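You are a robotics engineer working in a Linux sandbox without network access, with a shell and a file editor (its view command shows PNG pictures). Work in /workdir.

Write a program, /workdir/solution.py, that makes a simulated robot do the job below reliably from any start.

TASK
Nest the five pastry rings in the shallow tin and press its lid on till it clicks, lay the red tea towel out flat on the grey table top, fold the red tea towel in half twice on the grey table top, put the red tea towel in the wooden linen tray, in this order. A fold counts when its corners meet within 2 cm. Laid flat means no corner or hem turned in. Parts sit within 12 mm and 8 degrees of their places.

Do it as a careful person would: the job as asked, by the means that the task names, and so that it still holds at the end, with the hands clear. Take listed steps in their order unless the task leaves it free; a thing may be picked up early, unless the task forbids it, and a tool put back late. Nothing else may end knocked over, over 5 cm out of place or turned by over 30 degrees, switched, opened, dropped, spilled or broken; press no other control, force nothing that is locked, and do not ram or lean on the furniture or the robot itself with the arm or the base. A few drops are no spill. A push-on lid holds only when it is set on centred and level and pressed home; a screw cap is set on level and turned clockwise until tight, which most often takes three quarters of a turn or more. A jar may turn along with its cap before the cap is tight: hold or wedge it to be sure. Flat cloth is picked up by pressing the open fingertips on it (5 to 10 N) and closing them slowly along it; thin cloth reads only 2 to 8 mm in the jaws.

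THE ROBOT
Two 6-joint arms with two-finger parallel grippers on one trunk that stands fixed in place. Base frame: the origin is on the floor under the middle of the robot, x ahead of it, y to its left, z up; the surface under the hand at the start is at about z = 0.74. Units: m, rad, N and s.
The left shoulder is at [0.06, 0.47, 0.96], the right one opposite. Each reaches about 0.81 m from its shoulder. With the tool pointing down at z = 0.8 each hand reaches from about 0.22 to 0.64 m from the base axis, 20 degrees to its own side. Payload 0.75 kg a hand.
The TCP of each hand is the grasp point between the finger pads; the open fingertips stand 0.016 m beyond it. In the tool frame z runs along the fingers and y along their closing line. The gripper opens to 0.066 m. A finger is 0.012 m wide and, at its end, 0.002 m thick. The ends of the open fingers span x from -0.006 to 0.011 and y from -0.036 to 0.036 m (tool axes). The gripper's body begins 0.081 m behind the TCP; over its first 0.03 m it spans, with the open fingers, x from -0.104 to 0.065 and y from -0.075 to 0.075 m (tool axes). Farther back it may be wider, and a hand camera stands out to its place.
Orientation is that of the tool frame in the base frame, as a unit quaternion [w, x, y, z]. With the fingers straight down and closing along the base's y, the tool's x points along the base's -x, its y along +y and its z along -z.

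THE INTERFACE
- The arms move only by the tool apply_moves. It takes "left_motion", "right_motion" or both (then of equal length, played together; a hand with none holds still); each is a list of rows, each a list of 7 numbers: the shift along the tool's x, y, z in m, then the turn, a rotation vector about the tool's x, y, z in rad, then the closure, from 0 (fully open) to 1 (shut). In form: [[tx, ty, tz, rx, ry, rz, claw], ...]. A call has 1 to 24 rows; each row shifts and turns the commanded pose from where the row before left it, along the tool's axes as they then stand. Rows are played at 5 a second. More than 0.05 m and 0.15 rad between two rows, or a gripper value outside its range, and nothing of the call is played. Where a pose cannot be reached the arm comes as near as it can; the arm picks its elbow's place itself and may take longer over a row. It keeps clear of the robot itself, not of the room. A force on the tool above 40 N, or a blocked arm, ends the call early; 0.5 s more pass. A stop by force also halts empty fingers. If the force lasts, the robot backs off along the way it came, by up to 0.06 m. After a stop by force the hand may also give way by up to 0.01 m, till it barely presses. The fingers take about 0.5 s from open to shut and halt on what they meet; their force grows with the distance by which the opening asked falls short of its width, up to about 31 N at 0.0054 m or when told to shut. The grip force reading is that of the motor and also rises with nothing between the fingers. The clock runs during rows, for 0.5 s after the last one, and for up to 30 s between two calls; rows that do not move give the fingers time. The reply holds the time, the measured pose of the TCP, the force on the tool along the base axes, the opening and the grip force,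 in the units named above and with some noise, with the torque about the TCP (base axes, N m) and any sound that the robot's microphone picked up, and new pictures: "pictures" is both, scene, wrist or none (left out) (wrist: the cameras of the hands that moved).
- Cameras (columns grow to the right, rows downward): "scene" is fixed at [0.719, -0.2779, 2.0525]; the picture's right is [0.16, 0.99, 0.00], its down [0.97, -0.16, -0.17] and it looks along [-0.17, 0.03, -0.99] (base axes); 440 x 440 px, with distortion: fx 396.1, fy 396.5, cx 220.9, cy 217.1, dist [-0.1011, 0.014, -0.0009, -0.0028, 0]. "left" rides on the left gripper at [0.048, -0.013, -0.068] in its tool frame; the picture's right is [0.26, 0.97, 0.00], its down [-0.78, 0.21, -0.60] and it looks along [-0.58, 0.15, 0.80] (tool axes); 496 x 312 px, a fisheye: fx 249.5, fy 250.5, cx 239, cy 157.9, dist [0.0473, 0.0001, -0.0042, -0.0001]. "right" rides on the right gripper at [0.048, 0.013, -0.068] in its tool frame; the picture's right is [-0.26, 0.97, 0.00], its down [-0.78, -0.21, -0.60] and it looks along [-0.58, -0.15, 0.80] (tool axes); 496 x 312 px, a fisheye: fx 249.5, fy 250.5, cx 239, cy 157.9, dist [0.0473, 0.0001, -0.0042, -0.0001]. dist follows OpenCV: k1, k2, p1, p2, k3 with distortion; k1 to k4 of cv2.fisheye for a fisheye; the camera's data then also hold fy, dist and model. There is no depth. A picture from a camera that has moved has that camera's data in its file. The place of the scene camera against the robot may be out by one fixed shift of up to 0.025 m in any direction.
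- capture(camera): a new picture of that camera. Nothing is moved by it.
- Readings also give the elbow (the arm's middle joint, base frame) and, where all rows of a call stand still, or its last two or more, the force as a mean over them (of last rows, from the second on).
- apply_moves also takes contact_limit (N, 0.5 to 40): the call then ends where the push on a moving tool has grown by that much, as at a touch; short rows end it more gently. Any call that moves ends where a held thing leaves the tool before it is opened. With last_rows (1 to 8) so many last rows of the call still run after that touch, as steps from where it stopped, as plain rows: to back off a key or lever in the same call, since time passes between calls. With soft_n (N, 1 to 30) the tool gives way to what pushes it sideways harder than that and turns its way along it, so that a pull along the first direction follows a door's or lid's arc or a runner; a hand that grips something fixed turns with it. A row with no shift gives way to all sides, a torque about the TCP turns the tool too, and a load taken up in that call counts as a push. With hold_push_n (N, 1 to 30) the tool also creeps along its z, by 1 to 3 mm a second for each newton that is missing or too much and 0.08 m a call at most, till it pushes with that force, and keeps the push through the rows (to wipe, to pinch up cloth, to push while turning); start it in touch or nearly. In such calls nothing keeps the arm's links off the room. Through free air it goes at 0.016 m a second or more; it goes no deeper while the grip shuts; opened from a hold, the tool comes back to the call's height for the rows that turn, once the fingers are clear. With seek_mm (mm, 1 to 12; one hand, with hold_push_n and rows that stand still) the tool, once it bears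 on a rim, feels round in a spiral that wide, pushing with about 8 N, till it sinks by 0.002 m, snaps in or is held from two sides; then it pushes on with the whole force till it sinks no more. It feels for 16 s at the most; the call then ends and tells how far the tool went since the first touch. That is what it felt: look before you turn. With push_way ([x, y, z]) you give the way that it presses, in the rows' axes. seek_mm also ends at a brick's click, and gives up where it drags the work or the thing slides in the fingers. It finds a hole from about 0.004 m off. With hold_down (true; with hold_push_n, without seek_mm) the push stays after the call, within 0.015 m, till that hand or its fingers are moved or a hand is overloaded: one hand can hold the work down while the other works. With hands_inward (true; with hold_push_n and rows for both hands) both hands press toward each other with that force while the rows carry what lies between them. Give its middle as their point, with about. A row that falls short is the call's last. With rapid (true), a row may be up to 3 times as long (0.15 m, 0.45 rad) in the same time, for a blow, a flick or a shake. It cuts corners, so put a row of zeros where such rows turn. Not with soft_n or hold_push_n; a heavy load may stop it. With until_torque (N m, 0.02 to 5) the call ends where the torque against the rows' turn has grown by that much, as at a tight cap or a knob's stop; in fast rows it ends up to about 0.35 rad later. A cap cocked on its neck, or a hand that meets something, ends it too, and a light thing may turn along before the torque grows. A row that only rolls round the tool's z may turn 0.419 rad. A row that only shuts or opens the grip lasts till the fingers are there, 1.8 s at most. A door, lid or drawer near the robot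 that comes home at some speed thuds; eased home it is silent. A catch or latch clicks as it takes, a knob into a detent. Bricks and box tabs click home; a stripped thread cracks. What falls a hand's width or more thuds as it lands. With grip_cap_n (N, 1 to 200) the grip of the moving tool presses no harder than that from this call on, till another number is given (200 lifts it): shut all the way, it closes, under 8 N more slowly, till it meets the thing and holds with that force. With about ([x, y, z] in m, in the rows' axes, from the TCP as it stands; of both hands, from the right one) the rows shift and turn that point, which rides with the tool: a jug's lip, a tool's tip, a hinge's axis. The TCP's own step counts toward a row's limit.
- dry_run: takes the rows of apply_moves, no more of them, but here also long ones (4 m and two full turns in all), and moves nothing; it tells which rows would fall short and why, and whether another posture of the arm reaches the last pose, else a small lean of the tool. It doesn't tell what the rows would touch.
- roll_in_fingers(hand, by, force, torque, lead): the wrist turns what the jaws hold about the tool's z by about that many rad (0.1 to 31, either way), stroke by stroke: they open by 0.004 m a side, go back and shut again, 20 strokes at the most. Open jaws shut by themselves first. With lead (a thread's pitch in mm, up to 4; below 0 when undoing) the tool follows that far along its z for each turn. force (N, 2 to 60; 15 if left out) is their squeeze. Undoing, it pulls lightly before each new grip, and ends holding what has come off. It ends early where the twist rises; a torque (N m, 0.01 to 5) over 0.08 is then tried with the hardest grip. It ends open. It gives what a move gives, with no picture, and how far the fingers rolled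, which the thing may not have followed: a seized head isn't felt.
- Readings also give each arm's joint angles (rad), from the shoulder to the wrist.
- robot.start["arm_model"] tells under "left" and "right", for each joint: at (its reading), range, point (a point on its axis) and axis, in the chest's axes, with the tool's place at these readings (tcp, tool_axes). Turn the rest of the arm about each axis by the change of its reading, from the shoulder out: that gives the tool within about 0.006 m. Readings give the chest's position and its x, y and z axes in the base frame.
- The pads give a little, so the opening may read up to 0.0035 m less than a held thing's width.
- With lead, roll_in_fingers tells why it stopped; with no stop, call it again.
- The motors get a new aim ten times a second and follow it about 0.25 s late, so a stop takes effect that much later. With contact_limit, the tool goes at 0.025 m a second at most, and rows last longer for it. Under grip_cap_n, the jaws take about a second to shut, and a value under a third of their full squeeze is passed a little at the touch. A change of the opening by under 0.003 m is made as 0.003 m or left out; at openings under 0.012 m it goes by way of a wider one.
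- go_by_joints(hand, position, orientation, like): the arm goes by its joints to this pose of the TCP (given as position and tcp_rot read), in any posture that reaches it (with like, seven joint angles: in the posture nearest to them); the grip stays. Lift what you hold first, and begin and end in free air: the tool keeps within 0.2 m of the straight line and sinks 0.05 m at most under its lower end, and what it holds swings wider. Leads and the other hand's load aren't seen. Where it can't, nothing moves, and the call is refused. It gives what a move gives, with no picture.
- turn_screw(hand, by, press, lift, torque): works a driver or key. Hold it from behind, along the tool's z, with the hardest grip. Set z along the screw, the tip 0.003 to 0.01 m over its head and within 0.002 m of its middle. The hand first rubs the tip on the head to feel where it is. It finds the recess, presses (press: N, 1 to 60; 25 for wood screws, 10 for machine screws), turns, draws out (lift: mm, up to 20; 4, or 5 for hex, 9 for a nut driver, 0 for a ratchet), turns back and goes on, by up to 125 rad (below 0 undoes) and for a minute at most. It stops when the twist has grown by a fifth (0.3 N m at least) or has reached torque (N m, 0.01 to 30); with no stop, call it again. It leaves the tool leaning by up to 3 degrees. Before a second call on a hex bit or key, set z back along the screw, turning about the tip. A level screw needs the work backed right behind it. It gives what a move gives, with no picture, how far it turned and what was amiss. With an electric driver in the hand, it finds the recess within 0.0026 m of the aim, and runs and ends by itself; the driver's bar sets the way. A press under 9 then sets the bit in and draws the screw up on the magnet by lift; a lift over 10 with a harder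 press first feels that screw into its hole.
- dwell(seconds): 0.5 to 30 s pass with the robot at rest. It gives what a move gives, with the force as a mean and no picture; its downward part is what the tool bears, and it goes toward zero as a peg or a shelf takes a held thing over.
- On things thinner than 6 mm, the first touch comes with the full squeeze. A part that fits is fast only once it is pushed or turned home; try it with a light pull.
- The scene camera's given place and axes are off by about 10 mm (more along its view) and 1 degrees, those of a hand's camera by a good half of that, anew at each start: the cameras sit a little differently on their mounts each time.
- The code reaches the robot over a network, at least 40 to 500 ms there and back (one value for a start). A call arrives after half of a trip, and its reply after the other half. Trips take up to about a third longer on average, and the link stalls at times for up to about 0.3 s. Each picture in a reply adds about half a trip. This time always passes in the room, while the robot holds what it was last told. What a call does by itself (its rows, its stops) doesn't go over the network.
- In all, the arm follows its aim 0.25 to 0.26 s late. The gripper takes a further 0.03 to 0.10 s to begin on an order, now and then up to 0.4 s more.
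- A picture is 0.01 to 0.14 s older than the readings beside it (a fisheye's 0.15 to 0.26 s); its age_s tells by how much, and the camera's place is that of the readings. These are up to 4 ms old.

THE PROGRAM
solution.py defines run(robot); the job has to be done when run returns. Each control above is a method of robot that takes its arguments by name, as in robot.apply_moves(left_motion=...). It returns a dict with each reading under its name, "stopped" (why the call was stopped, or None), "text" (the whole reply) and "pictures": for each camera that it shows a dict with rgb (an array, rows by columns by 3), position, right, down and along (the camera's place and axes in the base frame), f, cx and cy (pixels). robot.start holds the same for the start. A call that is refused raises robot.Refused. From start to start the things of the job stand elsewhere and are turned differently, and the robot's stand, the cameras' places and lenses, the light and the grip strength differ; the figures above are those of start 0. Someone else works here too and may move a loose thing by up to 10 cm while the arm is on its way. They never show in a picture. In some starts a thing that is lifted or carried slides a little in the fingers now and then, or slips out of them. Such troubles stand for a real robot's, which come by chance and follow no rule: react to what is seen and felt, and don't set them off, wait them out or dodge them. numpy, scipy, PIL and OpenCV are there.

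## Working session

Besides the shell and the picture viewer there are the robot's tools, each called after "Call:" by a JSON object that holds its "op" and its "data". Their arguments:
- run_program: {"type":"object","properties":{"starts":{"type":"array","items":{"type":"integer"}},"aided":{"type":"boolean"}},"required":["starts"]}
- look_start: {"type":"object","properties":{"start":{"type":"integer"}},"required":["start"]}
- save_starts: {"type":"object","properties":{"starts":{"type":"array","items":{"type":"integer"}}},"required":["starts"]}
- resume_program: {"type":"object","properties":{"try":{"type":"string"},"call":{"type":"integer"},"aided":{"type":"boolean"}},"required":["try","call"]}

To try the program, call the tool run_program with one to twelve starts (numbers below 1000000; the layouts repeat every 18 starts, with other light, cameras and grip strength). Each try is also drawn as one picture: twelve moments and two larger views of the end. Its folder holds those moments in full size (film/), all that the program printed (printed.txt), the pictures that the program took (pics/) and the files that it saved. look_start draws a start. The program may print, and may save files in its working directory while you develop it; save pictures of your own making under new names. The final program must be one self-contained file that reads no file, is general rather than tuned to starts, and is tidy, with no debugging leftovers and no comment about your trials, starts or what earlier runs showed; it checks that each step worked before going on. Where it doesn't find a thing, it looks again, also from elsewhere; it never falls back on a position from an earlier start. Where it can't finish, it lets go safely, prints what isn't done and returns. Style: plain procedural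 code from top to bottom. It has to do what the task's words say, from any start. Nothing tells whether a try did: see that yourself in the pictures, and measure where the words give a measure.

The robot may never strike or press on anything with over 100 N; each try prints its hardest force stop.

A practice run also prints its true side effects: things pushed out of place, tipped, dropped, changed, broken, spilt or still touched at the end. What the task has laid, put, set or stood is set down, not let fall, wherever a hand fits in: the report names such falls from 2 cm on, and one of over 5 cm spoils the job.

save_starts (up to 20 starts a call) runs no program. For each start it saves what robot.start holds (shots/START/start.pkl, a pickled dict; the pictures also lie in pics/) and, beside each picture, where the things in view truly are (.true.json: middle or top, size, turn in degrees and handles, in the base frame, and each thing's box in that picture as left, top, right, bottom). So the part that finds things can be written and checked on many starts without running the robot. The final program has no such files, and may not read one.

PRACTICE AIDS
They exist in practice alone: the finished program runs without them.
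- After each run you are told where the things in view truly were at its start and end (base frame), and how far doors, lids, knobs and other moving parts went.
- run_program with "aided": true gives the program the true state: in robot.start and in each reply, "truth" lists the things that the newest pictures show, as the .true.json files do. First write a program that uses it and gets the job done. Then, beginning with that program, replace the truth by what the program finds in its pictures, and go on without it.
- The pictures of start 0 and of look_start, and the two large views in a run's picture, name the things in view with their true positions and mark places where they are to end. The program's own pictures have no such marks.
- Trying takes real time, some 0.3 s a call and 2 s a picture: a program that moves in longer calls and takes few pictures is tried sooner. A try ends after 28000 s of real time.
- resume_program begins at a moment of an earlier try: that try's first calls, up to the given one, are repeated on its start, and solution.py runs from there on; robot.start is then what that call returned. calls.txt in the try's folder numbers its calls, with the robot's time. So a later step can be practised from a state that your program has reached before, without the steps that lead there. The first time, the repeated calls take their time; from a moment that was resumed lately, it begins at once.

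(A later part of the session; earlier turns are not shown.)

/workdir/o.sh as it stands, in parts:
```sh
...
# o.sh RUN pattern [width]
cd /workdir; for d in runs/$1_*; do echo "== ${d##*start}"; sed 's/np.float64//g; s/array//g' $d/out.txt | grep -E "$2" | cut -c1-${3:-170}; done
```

```bash
cd /workdir && for s in 44 46; do sed 's/np.float64//g; s/array//g' runs/072_start$s/out.txt | grep -E 'steps|scrape|corners 2|box' | cut -c1-200; done; cat viz.py | head -60; cat exp/cloth7.py | sed -n '/def gather/,/^def [a-z]*_/p' | head -60
```

```text
[76.3] steps {'left': (-0.3), 'right': (0.2)} off [([ 2.7, -5.9, -2.1]), ([4.9, 7.1, 0. ])]
[142.8] corners 2 [0.3059 0.1202 0.743 ] -53.83003580645093 0.696433523316448 [0.5271 0.087  0.753 ] -141.49015171418523 0.877687493354417
[158.0] steps {'left': (2.0), 'right': (-3.4)} off [([ 3.6, -5.5, -0.4]), ([ 2.1,  8. , 10.7])]
[159.8]  scrape left 0.0363 pin moved -1.2 up 0.1 -0.0 9.1
[159.8]  scrape right 0.0355 pin moved 0.9 up -6.8 -5.5 3.0
[162.9]  scrape left 0.0212 pin moved -2.0 up 0.4 0.1 10.0
[162.9]  scrape right 0.0221 pin moved -1.3 up -8.3 -6.4 2.7
[166.0]  scrape left 0.0112 pin moved 0.8 up 0.7 -0.1 11.5
[166.0]  scrape right 0.0094 pin moved -1.4 up -8.9 -6.2 2.3
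[173.9] scraped [('left', 0.0032, 33.2), ('right', 0.0021, 33.2)]
[173.9] scraped A-D [2, -11, 10] B-C [4, 5, 7] C [262, -233, 741] D [310, 112, 747] top 0.79 open 0.45 spread 348
[211.7] box [[0.336, -0.151], [0.474, -0.162], [0.529, 0.066], [0.343, 0.054]]
[235.7] steps {'right': (-0.2)} off [([5. , 7.4, 0. ])]
[237.3]  scrape right 0.0393 pin moved -4.2 up 0.0 -0.2 9.3
[239.4]  scrape right 0.0221 pin moved -2.4 up 0.1 0.2 8.6
[241.5]  scrape right 0.0092 pin moved -0.5 up 0.1 0.1 8.9
[245.2] scraped [('right', 0.0026, 13.7)]
[70.3] steps {'left': (-0.2), 'right': (0.4)} off [([ 2.5, -7. , -2.7]), ([ 6.1,  6.7, -1.5])]
[131.5] corners 2 [0.2862 0.0169 0.743 ] -44.488308840298046 0.9564829177611845 [0.5447 0.0037 0.753 ] -147.62818492488321 0.8919515301204505
[154.1] steps {'right': (2.1)} off [([ 2.7,  2.5, -1.3])]
[155.9]  scrape right 0.0359 pin moved -3.6 up 0.2 0.1 12.2
[157.4]  scrape right 0.0197 pin moved -4.5 up 0.6 0.0 9.7
[158.8]  scrape right 0.0131 pin moved -1.3 up 0.5 -0.2 10.5
[164.1] scraped [('right', 0.0022, 33.1)]
[164.1] scraped A-D [-14, -19, -7] B-C [-13, 4, 5] C [283, -312, 741] D [333, 12, 785] top 0.791 open 0.49 spread 331
[199.9] box [[0.286, -0.233], [0.472, -0.265], [0.477, -0.066], [0.289, -0.012]]
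[219.2] steps {'right': (1.2)} off [([3.2, 3.2, 1. ])]
[220.6]  scrape right 0.0391 pin moved -6.8 up 0.0 -0.3 15.8
[222.5]  scrape right 0.0248 pin moved -2.0 up 0.8 0.5 1.8
[224.5]  scrape right 0.0085 pin moved -2.1 up 1.0 0.2 14.7
[227.3] scraped [('right', 0.0022, 32.6)]
from lib import *
def big(view,sc=2):
    return cv2.resize(view['rgb'][:,:,::-1],None,fx=sc,fy=sc,interpolation=cv2.INTER_CUBIC)
def circ(c,r,axis=(0,0,1),n=64):
    a=np.linspace(0,2*np.pi,n); M=swing(UP,unit(axis)) if unit(axis)[2]>-0.99 else np.eye(3)
    return np.array(c)+np.stack([r*np.cos(a),r*np.sin(a),0*a],-1)@M.T
def line(im,uv,col,sc=2,closed=False):
    cv2.polylines(im,[np.round(((uv+0.5)*sc-0.5)*16).astype(np.int32)],closed,col,1,cv2.LINE_AA,4)
def dots(im,uv,col,sc=2,r=1):
    for p in np.reshape(uv,(-1,2)): cv2.circle(im,tuple(np.round((p+0.5)*sc-0.5).astype(int).tolist()),r,col,-1)
def grid(ims,cols,out='v/a.png'):
    H=max(i.shape[0] for i in ims); W=max(i.shape[1] for i in ims); M=np.zeros((((len(ims)+cols-1)//cols)*H,cols*W,3),np.uint8)
    for k,i in enumerate(ims): M[k//cols*H:k//cols*H+i.shape[0],k%cols*W:k%cols*W+i.shape[1]]=i if i.ndim==3 else i[:,:,None]
    cv2.imwrite(out,M)
def crop(im,uv,half,sc=2):
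    c=(np.array(uv)*sc).astype(int); p=cv2.copyMakeBorder(im,half,half,half,half,0); c=np.clip(c,0,[im.shape[1],im.shape[0]])
    return p[c[1]:c[1]+2*half,c[0]:c[0]+2*half]
def text(im,t):
    cv2.putText(im,str(t),(3,14),0,0.5,(0,255,255),1); return im
def loadS(path):
    S.clear(); S.update(pickle.load(open(path,'rb')))
def gather(grips, width=0.044, force=8, favour=0.0001, follow=1.0):
    # grips: hand -> (place of the middle between the fingertips, axes, inward direction)
    poses = {h: (p - R @ PAD, R) for h, (p, R, d) in grips.items()}
    inward = {h: g[2] for h, g in grips.items()}
    travel({h: [(p + 0.06 * UP, R)] for h, (p, R) in poses.items()}, claws={h: claw_for(width) for h in poses})
    settle_all({h: (p + 0.02 * UP, R) for h, (p, R) in poses.items()}, within=0.0015, tries=2)
    press_all(poses, force)
    first = {h: np.subtract(*finger_heights(h, inward[h])) for h in grips}
    rock(inward, {h: 0.06 for h in grips}); outer = {h: finger_heights(h, inward[h]) for h in grips}
    rock(inward, {h: -0.12 for h in grips}); inner = {h: finger_heights(h, inward[h]) for h in grips}
    want = {h: outer[h][0] - inner[h][1] - favour for h in grips}
    for k in range(4):
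        miss = {h: (np.subtract(*finger_heights(h, inward[h])) - want[h]) / (gap(h) + 0.002) for h in grips}
        miss = {h: m for h, m in miss.items() if abs(m) > 0.004}
        if not miss: break
        rock(inward, miss)
    for h in grips:
        print('rock', h, 'first %.2f want %.2f got %.2f' % (1000 * first[h], 1000 * want[h], 1000 * np.subtract(*finger_heights(h, inward[h]))), np.round(outer[h], 4), np.round(inner[h], 4), k, 'off', ((tips(h) - grips[h][0]) * 1000).round(1), S['reading'][h + '_contact_force'], S['reading'][h + '_ft_torque'])
        look(h)
    start = {h: tips(h) + inward[h] * gap(h) / 2 for h in grips}
    steps = list(np.linspace(width, 0.012, 9)[1:]) + [0.006, 0.003, 0.003]
    base = dict(S['command'])
    play({h: [(base[h][0] + 0.001 * (k % 2) * UP + follow * inward[h] * (width - w) / 2, base[h][1]) for k, w in enumerate(steps)] for h in grips}, {h: [claw_for(w) for w in steps[:8]] + [1, 1, 1] for h in grips})
    for h in grips: print('shut', h, gap(h), S['reading'][h + '_grip_force'], 'inner finger moved', ((tips(h) + inward[h] * gap(h) / 2 - start[h]) @ inward[h] * 1000).round(1))
    for _ in range(3):
        weak = [h for h in poses if S['reading'][h + '_grip_force'] < 14 or gap(h) > 0.008]
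        if not weak: break
        work_all(weak, [claw_for(max(0.0035, max(gap(h) for h in weak) + 0.0005))] * 2)
        work_all(weak, [1, 1])
    here = {h: tips(h) for h in grips}
    go_tips({h: [(here[h] + 0.04 * UP, grips[h][1])] for h in grips}, speed=0.08, rest=1)
    return here
```

```bash
cd /workdir && ls && wc -l src/*.py exp/dev.py
```

```text
__pycache__
ba.py
build.sh
cal
cam.py
exp
last.sh
lib.py
mont.py
o.sh
o1
o2
pics
pics.py
runs
rv.py
sc.py
shots
show.py
solution.py
src
start0
t1.py
t10.py
t11.py
t2.py
t20.py
t21.py
t22.py
t23.py
t24.py
t25.py
t26.py
t3.py
t30.py
t31.py
t32.py
t33.py
t34.py
t35.py
t36.py
t4.py
t40.py
t41.py
t42.py
t43.py
t44.py
t45.py
t46.py
t47.py
t5.py
t50.py
t51.py
t52.py
t53.py
t54.py
t55.py
t56.py
t57.py
t58.py
t59.py
t6.py
t60.py
t61.py
t62.py
t7.py
t70.py
t71.py
t72.py
t8.py
t9.py
tab.py
up.py
v
variant
viz.py
  163 src/10_base.py
  185 src/20_motion.py
  113 src/30_camera.py
  141 src/40_calib.py
   67 src/45_table.py
  232 src/50_round.py
  472 src/60_nest.py
  299 src/70_cloth.py
  196 src/80_towel.py
  118 exp/dev.py
 1986 total
```

```bash
cd /workdir && cat src/10_base.py src/20_motion.py
```

```text
"""Nest the pastry rings in the tin, press its lid on, then spread, fold and put away the tea towel."""
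import cv2
import numpy as np
from scipy import ndimage, sparse
from scipy.linalg import block_diag
from scipy.optimize import least_squares, minimize
from scipy.sparse.csgraph import connected_components
from scipy.spatial import cKDTree
from scipy.spatial.transform import Rotation

HANDS = ('left', 'right')
SIDE = {'left': 1.0, 'right': -1.0}
UP = np.array([0.0, 0.0, 1.0])
JAW = 0.066                 # widest opening
TIP = 0.016                 # fingertips beyond the TCP
FINGER = [(0.016, -0.002, 0.009, 0.002), (-0.010, -0.008, 0.012, 0.011), (-0.035, -0.014, 0.016, 0.025),
          (-0.055, -0.020, 0.020, 0.050), (-0.068, -0.030, 0.005, 0.050)]   # sections: z, least x, most x, thickness
GRIPPER = np.array([[x, side * y, -0.081] for x, y in ((0.072, 0.04), (0.02, 0.078), (-0.045, 0.05)) for side in (-1, 1)])
TRUNK = np.array([0.162, 0.91])     # front and top of the platform that the arms stand on
UPPER_ARM = np.array([0.05955, 0.0, 0.3])
FOREARM = 0.3
WRIST = 0.1998
JOINT_LOW = np.array([-2.9, -1.7, 0.25, -2.9, 0.25, -2.9])
JOINT_HIGH = np.array([2.9, 1.195, 3.0, 2.9, 2.15, 2.9])
MID_POSTURE = np.array([0.7, 0.4, 1.4, 0.0, 1.4, 0.7])

S = {}                      # what is known about the robot and the table right now


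class Trouble(Exception):
    """A step could not be done."""


# ---------------------------------------------------------------- geometry

def unit(v):
    v = np.asarray(v, float)
    return v / np.maximum(np.linalg.norm(v, axis=-1, keepdims=True), 1e-12)


def norm(v):
    return np.linalg.norm(v, axis=-1)


def rot(v):
    return cv2.Rodrigues(np.asarray(v, float))[0]


def rotvec(R):
    return Rotation.from_matrix(R).as_rotvec()


def rot_z(a):
    c, s = np.cos(a), np.sin(a)
    return np.array([[c, -s, 0], [s, c, 0], [0, 0, 1.0]])


def rot_y(a):
    c, s = np.cos(a), np.sin(a)
    return np.array([[c, 0, s], [0, 1.0, 0], [-s, 0, c]])


def swing(a, b):
    """The smallest turn that takes direction a to direction b."""
    axis = np.cross(a, b)
    return rot(unit(axis) * np.arctan2(norm(axis), np.dot(a, b)))


def degrees_between(a, b):
    return np.degrees(np.arccos(np.clip(unit(a) @ unit(b), -1, 1)))


def heading(v):
    return np.degrees(np.arctan2(v[1], v[0]))


def level(degrees):
    """The level direction with this heading."""
    return np.array([np.cos(np.radians(degrees)), np.sin(np.radians(degrees)), 0.0])


def at_height(p, z):
    return np.array([p[0], p[1], z])


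def hand_axes(yaw=0.0, tilt=0.0, roll=0.0):
    """Fingers down and camera facing heading yaw; tilt swings the fingertips forward (degrees)."""
    return rot_z(np.radians(yaw)) @ rot_y(-np.radians(tilt)) @ rot([np.radians(roll), 0, 0]) @ np.diag([-1.0, 1.0, -1.0])


# ---------------------------------------------------------------- arm model

def shoulder(h):
    return np.array([0.06, 0.47 * SIDE[h], 0.96])


def forward(h, q):
    """Tool pose of the ideal arm at joint angles q."""
    s = -SIDE[h]
    upper = rot_z(s * q[0]) @ rot_y(q[1])
    fore = upper @ rot_y(q[2])
    R = fore @ rot_z(s * q[3]) @ rot_y(q[4]) @ rot_z(s * q[5])
    return shoulder(h) + upper @ UPPER_ARM + FOREARM * fore[:, 2] + WRIST * R[:, 2], R


def inverse(h, p, R):
    """Joint angles of the ideal arm, elbow up; the arm is stretched toward a pose that is too far."""
    s = -SIDE[h]
    w = p - WRIST * R[:, 2] - shoulder(h)
    turn = np.arctan2(w[1], w[0])
    length, crook = norm(UPPER_ARM), np.arctan2(UPPER_ARM[0], UPPER_ARM[2])
    bend = np.arccos(np.clip((w @ w - length ** 2 - FOREARM ** 2) / (2 * length * FOREARM), -1, 1))
    lean = np.arctan2(np.hypot(w[0], w[1]), w[2]) - np.arctan2(FOREARM * np.sin(bend), length + FOREARM * np.cos(bend))
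    M = (rot_z(turn) @ rot_y(lean + bend)).T @ R
    return np.array([s * turn, lean - crook, bend + crook, s * np.arctan2(M[1, 2], M[0, 2]),
                     np.arccos(np.clip(M[2, 2], -1, 1)), s * np.arctan2(M[2, 1], -M[2, 0])])


def true_tool(h, q, errors):
    """Tool pose at read joint angles q. errors: joint zeros, camera mount, arm base, joint gains (6 each)."""
    p, R = forward(h, q + errors[:6] + errors[18:24] * (q - MID_POSTURE))
    B = rot(errors[15:18])
    return shoulder(h) + errors[12:15] + B @ (p - shoulder(h)), B @ R


def true_camera(h, q, errors):
    p, R = true_tool(h, q, errors)
    place, axes = S['mount'][h]
    return p + R @ (place + errors[6:9]), R @ rot(errors[9:12]) @ axes


def joints_for(h, p, R):
    """The joint readings at which the tool truly has this pose."""
    e = S['errors'][h]
    B = rot(e[15:18])
    q = inverse(h, shoulder(h) + B.T @ (p - shoulder(h) - e[12:15]), B.T @ R)
    return (q - e[:6] + e[18:24] * MID_POSTURE) / (1 + e[18:24])


def slack(h, p, R):
    """How far the joints stay from their ends (rad) and the gripper from the trunk (0.1 m); below 0 is out of reach."""
    q = joints_for(h, p, R)
    p, R = forward(h, q)
    body = p + GRIPPER @ R.T
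    return min(np.min(q - JOINT_LOW), np.min(JOINT_HIGH - q), 10 * np.min(np.max(body[:, ::2] - TRUNK, axis=1)))


def read_pose(h):
    w, x, y, z = S['reading'][h + '_tcp_rot']
    return np.array(S['reading'][h + '_position'], float), Rotation.from_quat([x, y, z, w]).as_matrix()


def read_joints(h):
    return inverse(h, *read_pose(h))


def tool(h):
    """Where the tool truly is."""
    return true_tool(h, read_joints(h), S['errors'][h])


def gap(h):
    return S['reading'][h + '_finger_gap']


# ---------------------------------------------------------------- moving

def call(control, **arguments):
    reply = getattr(S['robot'], control)(**arguments)
    S['reading'] = {**S['reading'], **reply}
    S['heard'] += str(reply.get('heard') or '')
    return reply


def play(paths, claws=None, pictures=None, **options):
    """Send the hands through lists of commanded poses, one pose a row. Returns the last reply."""
    count = len(next(iter(paths.values())))
    for first in range(0, count, 24):
        motions = {}
        for h, poses in paths.items():
            rows = []
            for k in range(first, min(first + 24, count)):
                (p0, R0), (p, R) = S['command'][h], poses[k]
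                if claws and h in claws:
                    S['claw'][h] = float(np.clip(claws[h][k], 0, 1))
                rows.append([float(v) for v in (*(R0.T @ (p - p0)), *rotvec(R0.T @ R), S['claw'][h])])
                S['command'][h] = (p, R)
            motions[h + '_motion'] = rows
        if pictures and first + 24 >= count:
            options['pictures'] = pictures
        reply = call('apply_moves', **motions, **options)
        if reply['stopped'] or 'out of reach' in reply['text']:
            print('a move fell short:', reply['stopped'] or [reply[k] for k in reply if 'out of reach' in k])
            for h in paths:
                S['command'][h] = read_pose(h)
                S['adrift'].add(h)
            break
    return reply


def between(a, b, t):
    return a[0] + t * (b[0] - a[0]), a[1] @ rot(t * rotvec(a[1].T @ b[1]))


def eased(courses, speed, spin=0.6):
    """Rows along routes of commanded poses, with a soft start and end so that the arm does not overshoot."""
    cost = np.max([[max(norm(b[0] - a[0]) / speed, norm(rotvec(a[1].T @ b[1])) / spin, 1e-6)
                    for a, b in zip(route, route[1:])] for route in courses.values()], axis=0)
    marks = np.r_[0, np.cumsum(cost)] / 0.2
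    for count in range(1, 400):
        k = np.arange(count)
        pace = np.minimum(1.0, np.minimum((k + 1) / 2.5, ((count - k) / 4.0) ** 1.5))
        if pace.sum() >= marks[-1]:
            break
    places = np.interp(np.cumsum(pace) / pace.sum() * marks[-1], marks, np.arange(len(marks)))
    index = np.minimum(places.astype(int), len(cost) - 1)
    return {h: [between(route[i], route[i + 1], t - i) for i, t in zip(index, places)] for h, route in courses.items()}


def friction_lead(h, q, ways):
    """How far the command must lie beyond q for the joints to get there, moving these ways (-1 to 1)."""
    load = 1.0 + 2.6 * np.sin(q[1]) + 1.0 * np.sin(q[1] + q[2])
    rising = np.array([-0.006, -0.008 * load, -0.008, -0.006, -0.007, -0.006])
    sinking = np.array([0.006, 0.007, 0.012, 0.006, 0.007, 0.006])
    share = (np.clip(ways, -1, 1) + 1) / 2
    learned = S['lead'][h]
    return (1 - share) * (rising + learned[0]) + share * (sinking + learned[1])


def travel(ways, speed=0.22, claws=None, rest=0, **options):
    """Take the hands through lists of true poses (of equal length)."""
    courses, ends = {}, {}
    for h, poses in ways.items():
        before, last = read_joints(h), tool(h)
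        courses[h] = [S['command'][h]]
        for pose in poses:
            q = joints_for(h, *pose)
            share = min(1.0, 0.03 / max(norm(pose[0] - last[0]), 0.2 * norm(rotvec(last[1].T @ pose[1])), 1e-6))
            near = before if share == 1.0 else joints_for(h, *between(pose, last, share))
            way = np.clip((q - near) / 0.0012, -1, 1)
            courses[h].append(forward(h, q + friction_lead(h, q, way)))
            before, last = q, pose
        ends[h] = (q, way)
    paths = {h: path + path[-1:] * rest for h, path in eased(courses, speed).items()}
    count = len(next(iter(paths.values())))
    reply = play(paths, {h: [c] * count for h, c in (claws or {}).items()}, **options)
    S['last aim'] = ends
    return reply


def move(h, p, R, claw=None, **options):
    return travel({h: [(np.asarray(p, float), R)]}, claws=None if claw is None else {h: claw}, **options)


def learn_friction(h):
    """Take what the last move through free air left over into the lead of later ones."""
    q, way = S['last aim'][h]
    miss = np.clip(q - read_joints(h), -0.012, 0.012) * (np.abs(way) > 0.9)
    S['lead'][h] += np.array([np.where(way < 0, 0.7, 0.3), np.where(way > 0, 0.7, 0.3)]) * miss
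    S['lead'][h] = np.clip(S['lead'][h], -0.025, 0.025)


def settle_both(poses, within=0.0015, tries=2, **options):
    """Move one or both hands through free air, then take up what the joints' friction has left over."""
    for _ in range(tries):
        reply = travel({h: [pose] for h, pose in poses.items()}, **{'speed': 0.1, **options})
        for h in poses:
            learn_friction(h)
        if all(norm(tool(h)[0] - p) < within for h, (p, R) in poses.items()):
            break
    return reply


def settle(h, p, R, within=0.0008, tries=3, **options):
    return settle_both({h: (p, R)}, within, tries, **options)


def resync(h):
    """Bring the robot's aim and ours together again after a move that fell short."""
    p, R = read_pose(h)
    x, y, z, w = Rotation.from_matrix(R).as_quat()
    try:
        call('go_by_joints', hand=h, position=p.tolist(), orientation=[w, x, y, z])
    except S['robot'].Refused:
        pass
    S['command'][h] = (p, R)
    S['adrift'].discard(h)


def raised(pose, height):
    return at_height(pose[0], max(pose[0][2], height)), pose[1]


def routes(starts, goals):
    """Poses from start to goal for each hand, straight in the joints so that none passes its end, and without a dip."""
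    ends = {h: (joints_for(h, *starts[h]), joints_for(h, *goals[h])) for h in goals}
    steps = np.linspace(0, 1, int(max(np.abs(b - a).max() for a, b in ends.values()) / 0.15) + 2)[1:]
    return {h: [raised(true_tool(h, a + t * (b - a), S['errors'][h]), min(starts[h][0][2], goals[h][0][2])) for t in steps]
            for h, (a, b) in ends.items()}


def fly_both(goals, height, claw=None, **options):
    """One or both hands go up to a safe height, across, and down to their goals."""
    for h in S['adrift'] & set(goals):
        resync(h)
    starts = {h: raised(tool(h), height) for h in goals}
    across = routes(starts, {h: raised(goal, height) for h, goal in goals.items()})
    up = int(any(starts[h][0][2] > tool(h)[0][2] + 0.003 for h in goals))
    down = int(any(p[2] < height for p, _ in goals.values()))
    return travel({h: [starts[h]] * up + across[h] + [goals[h]] * down for h in goals},
                  claws=None if claw is None else {h: claw for h in goals}, **options)


def fly(h, goal, height, claw=None, **options):
    return fly_both({h: goal}, height, claw, **options)


def handiest(h, choices, hindrance=None):
    """Of choices (cost, pose, more places to be reached with its axes), the pose that suits the arm best."""
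    best = (np.inf, None)
    for cost, (p, R), places in sorted(choices, key=lambda choice: choice[0]):
        if cost >= best[0]:
            break
        room = min(slack(h, place, R) for place in (p, *places))
        cost += 15 * max(0.0, 0.14 - room) + 50 * max(0.0, 0.04 - room)
        if cost < best[0] and room > 0:
            best = min(best, (cost + (hindrance(p, R) if hindrance else 0), (p, R)), key=lambda choice: choice[0])
    if best[1] is None:
        raise Trouble('a place is out of reach')
    return best[1]


def claw_for(width):
    return 1 - min(width, JAW) / JAW


def jaws(widths, rows=3, **options):
    """Open or shut the fingers gradually while the hands stay."""
    claws = {h: list(np.linspace(S['claw'][h], claw_for(w), rows + 1)[1:]) + [claw_for(w)] for h, w in widths.items()}
    return play({h: [S['command'][h]] * (rows + 1) for h in widths}, claws, **options)


def begin(robot):
    S.update(robot=robot, reading=dict(robot.start), adrift=set(), heard='', held=None, things={})
    S['command'] = {h: read_pose(h) for h in HANDS}
    S['claw'] = {h: claw_for(gap(h)) for h in HANDS}
    S['errors'] = {h: np.zeros(24) for h in HANDS}
    S['lead'] = {h: np.zeros((2, 6)) for h in HANDS}
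```

```bash
cd /workdir && cat src/70_cloth.py
```

```text
# ---------------------------------------------------------------- seeing the towel

TOWEL = np.array([0.51, 0.35])
CLOTH_TOP = TABLE + 0.003


def cloth_pixels(view, points, step):
    """For points of a level plane: whether this picture shows them, and whether it shows the towel there."""
    uv = project(view, points)
    t, light = sample(view['tint'], uv), np.exp(sample(view['shade'], uv)[..., 1]) - 25
    redness = cv2.GaussianBlur(t[..., 0] + 0.6 * t[..., 1], (0, 0), 0.0008 / step)
    seen = sample(view['free'], uv) > 0.99
    red = cv2.morphologyEx(((redness > 0.33) & seen & (t[..., 1] > -0.45)).astype(np.uint8), cv2.MORPH_OPEN, disc(1))
    near = seen & (cv2.dilate(red, disc(int(0.022 / step))) > 0)
    grey = near & (np.abs(redness) < 0.04)
    table = np.percentile(light[grey], 60) if grey.any() else 0
    pale = near & (redness > 0.05) & (t[..., 1] > -0.17) & (light > 1.06 * table)
    cloth = cv2.morphologyEx(((red > 0) | pale).astype(np.uint8), cv2.MORPH_CLOSE, disc(int(0.004 / step)))
    cloth = cv2.morphologyEx(ndimage.binary_fill_holes(cloth).astype(np.uint8), cv2.MORPH_OPEN, disc(int(0.002 / step)))
    dark = cv2.dilate(((light < 0.45 * table) & (cloth == 0)).astype(np.uint8), disc(2))
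    return seen & (dark == 0), cloth


def chart(views, low, high, z=CLOTH_TOP, step=0.001):
    """A map of a level plane: 1 on the towel, 0 off it and 0.5 where no picture tells."""
    points = plane(low, high, z, step)
    total, weights = 0.5e-9, 1e-9
    for view in views:
        seen, cloth = cloth_pixels(view, points, step)
        ray = view['place'] - points
        weight = seen * (ray[..., 2] / norm(ray) ** 3) ** 2
        total, weights = total + weight * cloth, weights + weight
    return dict(points=points, step=step, cloth=(total / weights).astype(np.float32))


def on_chart(plan, points):
    return sample(plan['cloth'], ((points[..., :2] - plan['points'][0, 0, :2]) / plan['step'])[..., ::-1], 0.5)


def find_corner(plan, guess, inward, radius=0.04):
    """The towel's corner near this place that opens about this way: its tip, its middle heading and a score."""
    plan = dict(plan, cloth=cv2.GaussianBlur(plan['cloth'], (0, 0), 0.0015 / plan['step']))
    along = np.arange(0.004, 0.05, 0.003)[:, None]

    def score(tip, first, last):
        total = 0
        for way, side in ((first, 90), (last, -90)):
            hem = tip[..., None, :] + along * level(way)
            for offset in (0.003, 0.012, -0.003, -0.012):
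                total = total + np.sign(offset) * on_chart(plan, hem + offset * level(way + side)).mean(-1) / 4
        return total

    tips = plane(guess - radius, guess + radius, plan['points'][0, 0, 2], 0.003).reshape(-1, 3)
    ways = inward + np.arange(-48, 49, 8)
    scores = np.array([score(tips, way - 45, way + 45) for way in ways])
    i, j = np.unravel_index(scores.argmax(), scores.shape)
    start = np.r_[1000 * tips[j, :2], ways[i] - 45, ways[i] + 45]
    fit = minimize(lambda x: 2e-4 * (x[3] - x[2] - 90) ** 2 - score(at_height(x / 1000, 0), x[2], x[3]), start,
                   method='Nelder-Mead', options=dict(initial_simplex=np.r_[[start], start + 3 * np.eye(4)], xatol=0.1))
    corner = at_height(fit.x / 1000, tips[0, 2]), fit.x[2:].mean(), -fit.fun
    keep_chart(plan, [corner])
    return corner


def towel_outline(plan):
    """The points of the largest patch of towel on a map."""
    labels, count = ndimage.label(plan['cloth'] > 0.6)
    sizes = np.bincount(labels.ravel())[1:]
    if not count or sizes.max() * plan['step'] ** 2 < 0.01:
        raise Trouble('the towel was not found')
    return plan['points'][labels == 1 + sizes.argmax()]


def outermost(points, way):
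    return points[np.argmax(points @ level(way))]


def find_back(views):
    """How far ahead the table top is clear: up to the first shadow and edge that run across it."""
    points = plane((0.66, -0.32), (0.86, 0.04), TABLE, 0.002)
    shade = mosaic(views, points, lambda view: view['shade'][..., 2])
    edges = np.median(np.abs(shade[4:] - shade[:-4]) * (shade[4:] * shade[:-4] > 0), axis=1)
    return points[2 + np.argmax(np.r_[edges[:-1] > 0.045, True]), 0, 0] + 0.018


# ---------------------------------------------------------------- handling cloth

PAD = np.array([PAD_X, 0.0, TIP])       # the middle between the fingertips, in the tool's axes
REST = {'left': (np.array([0.30, 0.24, 0.97]), hand_axes(-40)), 'right': (np.array([0.30, -0.40, 0.97]), hand_axes(20))}


def tips(h):
    p, R = tool(h)
    return p + R @ PAD


def reaching(h, point, yaw):
    """The tool pose with the fingertips at this point and this heading, leaning no more than the reach needs."""
    outward, best = level(heading(point - shoulder(h))), (-np.inf, None)
    near = norm((point - shoulder(h))[:2]) < 0.6 and point[0] < 0.3
    for tilt in np.radians(np.arange(0, 112, 2)):
        z = np.sin(tilt) * (level(180) if near and point[2] < 0.9 else outward) - np.cos(tilt) * UP
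        y = unit(np.cross(level(yaw), z))
        R = np.array([np.cross(y, z), y, z]).T
        best = max(best, (slack(h, point - R @ PAD, R), (point - R @ PAD, R)), key=lambda choice: choice[0])
        if best[0] > 0.1:
            break
    return best[1]


def rest_hand(h):
    fly(h, REST[h], 0.9, claw=0)


def overhead_pose(h, point, distance, yaw):
    """A pose from which the hand's camera sees a point as nearly from straight above as the arm allows."""
    choices = []
    for turn in (0, -20, 20, -40, 40):
        for tilt in range(-25, 41, 5):
            R = hand_axes(yaw + turn, tilt)
            choices.append((abs(turn) / 40 + (tilt + 25) / 20, (viewing(h, point, R, distance), R), []))
    return handiest(h, choices)


def look_from(poses):
    reply = fly_both(poses, 0.83, claw=0, rest=2, pictures='wrist')
    return {h: look(h, reply) for h in poses}


def corner_in(view, guess, inward, z=CLOTH_TOP):
    S['charted'] = view
    return find_corner(chart([view], guess - 0.11, guess + 0.11, z), guess, inward)


def see_corners(guesses):
    """Each hand looks closely at a corner, given as (place, heading inward, heading of the hand)."""
    views = look_from({h: overhead_pose(h, place + 0.02 * level(inward), 0.19, yaw)
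                       for h, (place, inward, yaw) in guesses.items()})
    S.setdefault('pics', []).extend(views.values())
    return {h: corner_in(views[h], place, inward, place[2]) for h, (place, inward, _) in guesses.items()}


def bear_down(poses, force):
    """Lower the aims below these poses until each tool bears so many newtons more than in free air."""
    aims, lowering = {h: p + 0.002 * UP for h, (p, R) in poses.items()}, list(poses)
    for _ in range(10):
        travel({h: [(aims[h], poses[h][1])] for h in lowering}, speed=0.07)
        for h in list(lowering):
            missing = force + 3.5 - S['reading'][h + '_contact_force'][2]
            give = 0.0002 + 0.003 * norm((aims[h] - shoulder(h))[:2]) ** 2
            if missing < 1.5 or h in S['adrift']:
                lowering.remove(h)
            else:
                aims[h] = aims[h] - UP * min(missing * give, 0.008)
        if not lowering:
            break
    return aims


def slide(strokes, force=5):
    """Press the shut fingertips on the cloth and draw it along the table, each hand from a start to an end."""
    ways = {h: [reaching(h, start + t * (end - start), 0) for t in (0.0, 0.5, 1.0)] for h, (start, end) in strokes.items()}
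    fly_both({h: (way[0][0] + 0.03 * UP, way[0][1]) for h, way in ways.items()}, 0.81, claw=1)
    aims = bear_down({h: way[0] for h, way in ways.items()}, force)
    travel({h: [(p + aims[h] - way[0][0], R) for p, R in way[1:]] for h, way in ways.items()}, speed=0.08)
    travel({h: [(tool(h)[0] + 0.04 * UP, tool(h)[1])] for h in ways})


def work_jaws(hands, widths):
    """Take the fingers through these openings, one a row. The hands stir a little so that no row waits."""
    stirs = [0.001 * (k % 2) * UP for k in range(len(widths))][::-1]
    play({h: [(S['command'][h][0] + stir, S['command'][h][1]) for stir in stirs] for h in hands},
         {h: [claw_for(w) for w in widths] for h in hands})


def squeeze(hands):
    """Fingers that halt early on cloth are opened a little and shut again until they hold it firmly."""
    for _ in range(3):
        weak = [h for h in hands if S['reading'][h + '_grip_force'] < 14]
        if not weak:
            break
        work_jaws(weak, [max(0.0035, *(gap(h) + 0.0005 for h in weak))] * 2)
        work_jaws(weak, [0.0] * 2)


def has_cloth(h):
    return 0.0008 < gap(h) < 0.012


def pinching_pose(h, point, inward, side):
    """The fingertips round this point, closing along a heading; the hand leans along the ridge if it has to."""
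    choices = []
    for tilt in range(-40, 41, 5):
        R = hand_axes(inward + side, tilt)
        choices.append((abs(tilt) / 20, (point - R @ PAD, R), [point - R @ PAD - 0.012 * UP]))
    return handiest(h, choices)


def fingertips(h, inward):
    """The ends of the outer and the inner finger."""
    across = tool(h)[1][:, 1] * np.sign(tool(h)[1][:, 1] @ inward) * (gap(h) / 2 + 0.001)
    return tips(h) - across, tips(h) + across


def rocked(pose, inward, angle):
    """A pose turned about its fingertips; a positive angle lowers the outer finger."""
    R = rot(angle * np.cross(inward, UP)) @ pose[1]
    return pose[0] + (pose[1] - R) @ PAD, R


def set_fingers(poses, inward, width, force):
    """Press the open fingertips down so that both bear. Returns by how much the inner one stands higher."""
    def rock(angles):
        play({h: [rocked(S['command'][h], inward[h], angle)] for h, angle in angles.items()})
        return {h: np.array(fingertips(h, inward[h]))[:, 2] for h in poses}

    fly_both({h: (p + 0.04 * UP, R) for h, (p, R) in poses.items()}, 0.81, claw=claw_for(width))
    settle_both({h: (p + 0.02 * UP, R) for h, (p, R) in poses.items()})
    bear_down(poses, force)
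    on_outer = rock({h: 0.06 for h in poses})
    heights = rock({h: -0.12 for h in poses})
    steps = {h: heights[h][1] - on_outer[h][0] for h in poses}
    for _ in range(4):
        misses = {h: (steps[h] + 0.0002 + heights[h][0] - heights[h][1]) / (width + 0.002) for h in poses}
        if max(np.abs(list(misses.values()))) < 0.005:
            break
        heights = rock(misses)
    print('steps', {h: round(1000 * v, 1) for h, v in steps.items()}, 'off', [((tips(h) - p - R @ PAD) * 1000).round(1) for h, (p, R) in poses.items()])
    return steps


def pinch(poses, inward, width=0.044):
    """Press the open fingertips on the cloth, shut them along it and lift a little."""
    set_fingers(poses, inward, width, 8)
    work_jaws(poses, [*np.linspace(width, 0.012, 9)[1:], 0.0, 0.0, 0.0])
    squeeze(poses)
    travel({h: [(at_height(p, tool(h)[0][2] + 0.02), R)] for h, (p, R) in poses.items()}, speed=0.08)
    print('pinched', [(h, gap(h), S['reading'][h + '_grip_force']) for h in poses])


def scrape(poses, inward, width=0.05):
    """Pinch up all layers at an edge: the inner finger pins them, the outer one pushes their hems along the table."""
    steps = set_fingers(poses, inward, width, 7)
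    pins = {h: fingertips(h, inward[h])[1] for h in poses}
    floor = {h: fingertips(h, inward[h])[0][2] for h in poses}
    start, lead = dict(S['command']), {h: 0.002 * inward[h] for h in poses}
    widths = np.linspace(width, 0.008, 10)
    for first in range(1, 10, 3):
        paths = {}
        for h in poses:
            step = np.clip(steps[h], 0.0, 0.005)
            paths[h] = [rocked((start[h][0] + lead[h] + inward[h] * (width - w) / 2, start[h][1]), inward[h],
                               step / (max(w, 0.016) + 0.002) - step / (width + 0.002)) for w in widths[first:first + 3]]
            paths[h].append((paths[h][-1][0] - 0.001 * UP, paths[h][-1][1]))
        play(paths, {h: [claw_for(w) for w in widths[first - 1:first + 3]] for h in poses})
        for h in poses:
            outer, inner = fingertips(h, inward[h])
            lead[h] = lead[h] + 0.7 * ((pins[h] - inner) @ inward[h]) * inward[h]
            print(' scrape', h, gap(h), 'pin moved %.1f' % ((inner - pins[h]) @ inward[h] * 1000), 'up %.1f %.1f' % (1000 * (outer[2] - floor[h]), 1000 * (inner - pins[h])[2]), S['reading'][h + '_contact_force'][2])
            S['pics'].append(look(h))
    work_jaws(poses, [0.0, 0.0])
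    squeeze(poses)
    travel({h: [(tips(h) + 0.025 * UP - R @ PAD, R)] for h, (p, R) in poses.items()}, speed=0.08)
    print('scraped', [(h, gap(h), S['reading'][h + '_grip_force']) for h in poses])


def holding_poses(marks, half):
    """Poses of both hands that hold an edge, for marks (x, y, z and the heading across the edge) of its middle."""
    poses = {h: [reaching(h, np.array(middle) + half * level(ahead + 90 * SIDE[h]), ahead + S['facing'][h])
                 for *middle, ahead in marks] for h in HANDS}
    return poses


def carry(marks, half, **options):
    """Take the edge that both hands hold through these marks, the hands ending twice half apart."""
    across = tips('left') - tips('right')
    marks = np.array([[*(tips('left') + tips('right')) / 2, heading(across) - 90], *marks])
    dense = np.concatenate([np.linspace(a, b, int(max(norm(b[:3] - a[:3]) / 0.04, abs(b[3] - a[3]) / 15)) + 2)[1:]
                            for a, b in zip(marks, marks[1:])])
    reply = travel(holding_poses(dense, half), **{'speed': 0.2, **options})
    if not all(has_cloth(h) for h in HANDS):
        raise Trouble('the towel slipped out of the fingers')
    return reply


def sweep(marks, half):
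    """Take the held edge through these marks quickly, one a row."""
    paths = {}
    for h, poses in holding_poses(marks, half).items():
        q = [read_joints(h)] + [joints_for(h, *pose) for pose in poses]
        paths[h] = [forward(h, b + friction_lead(h, b, (b - a) / 0.01)) for a, b in zip(q, q[1:])]
    play(paths, rapid=True)


def release(hands=HANDS):
    jaws({h: 0.05 for h in hands}, rows=3)
    travel({h: [(tool(h)[0] + 0.08 * UP, tool(h)[1])] for h in hands}, speed=0.12)
```

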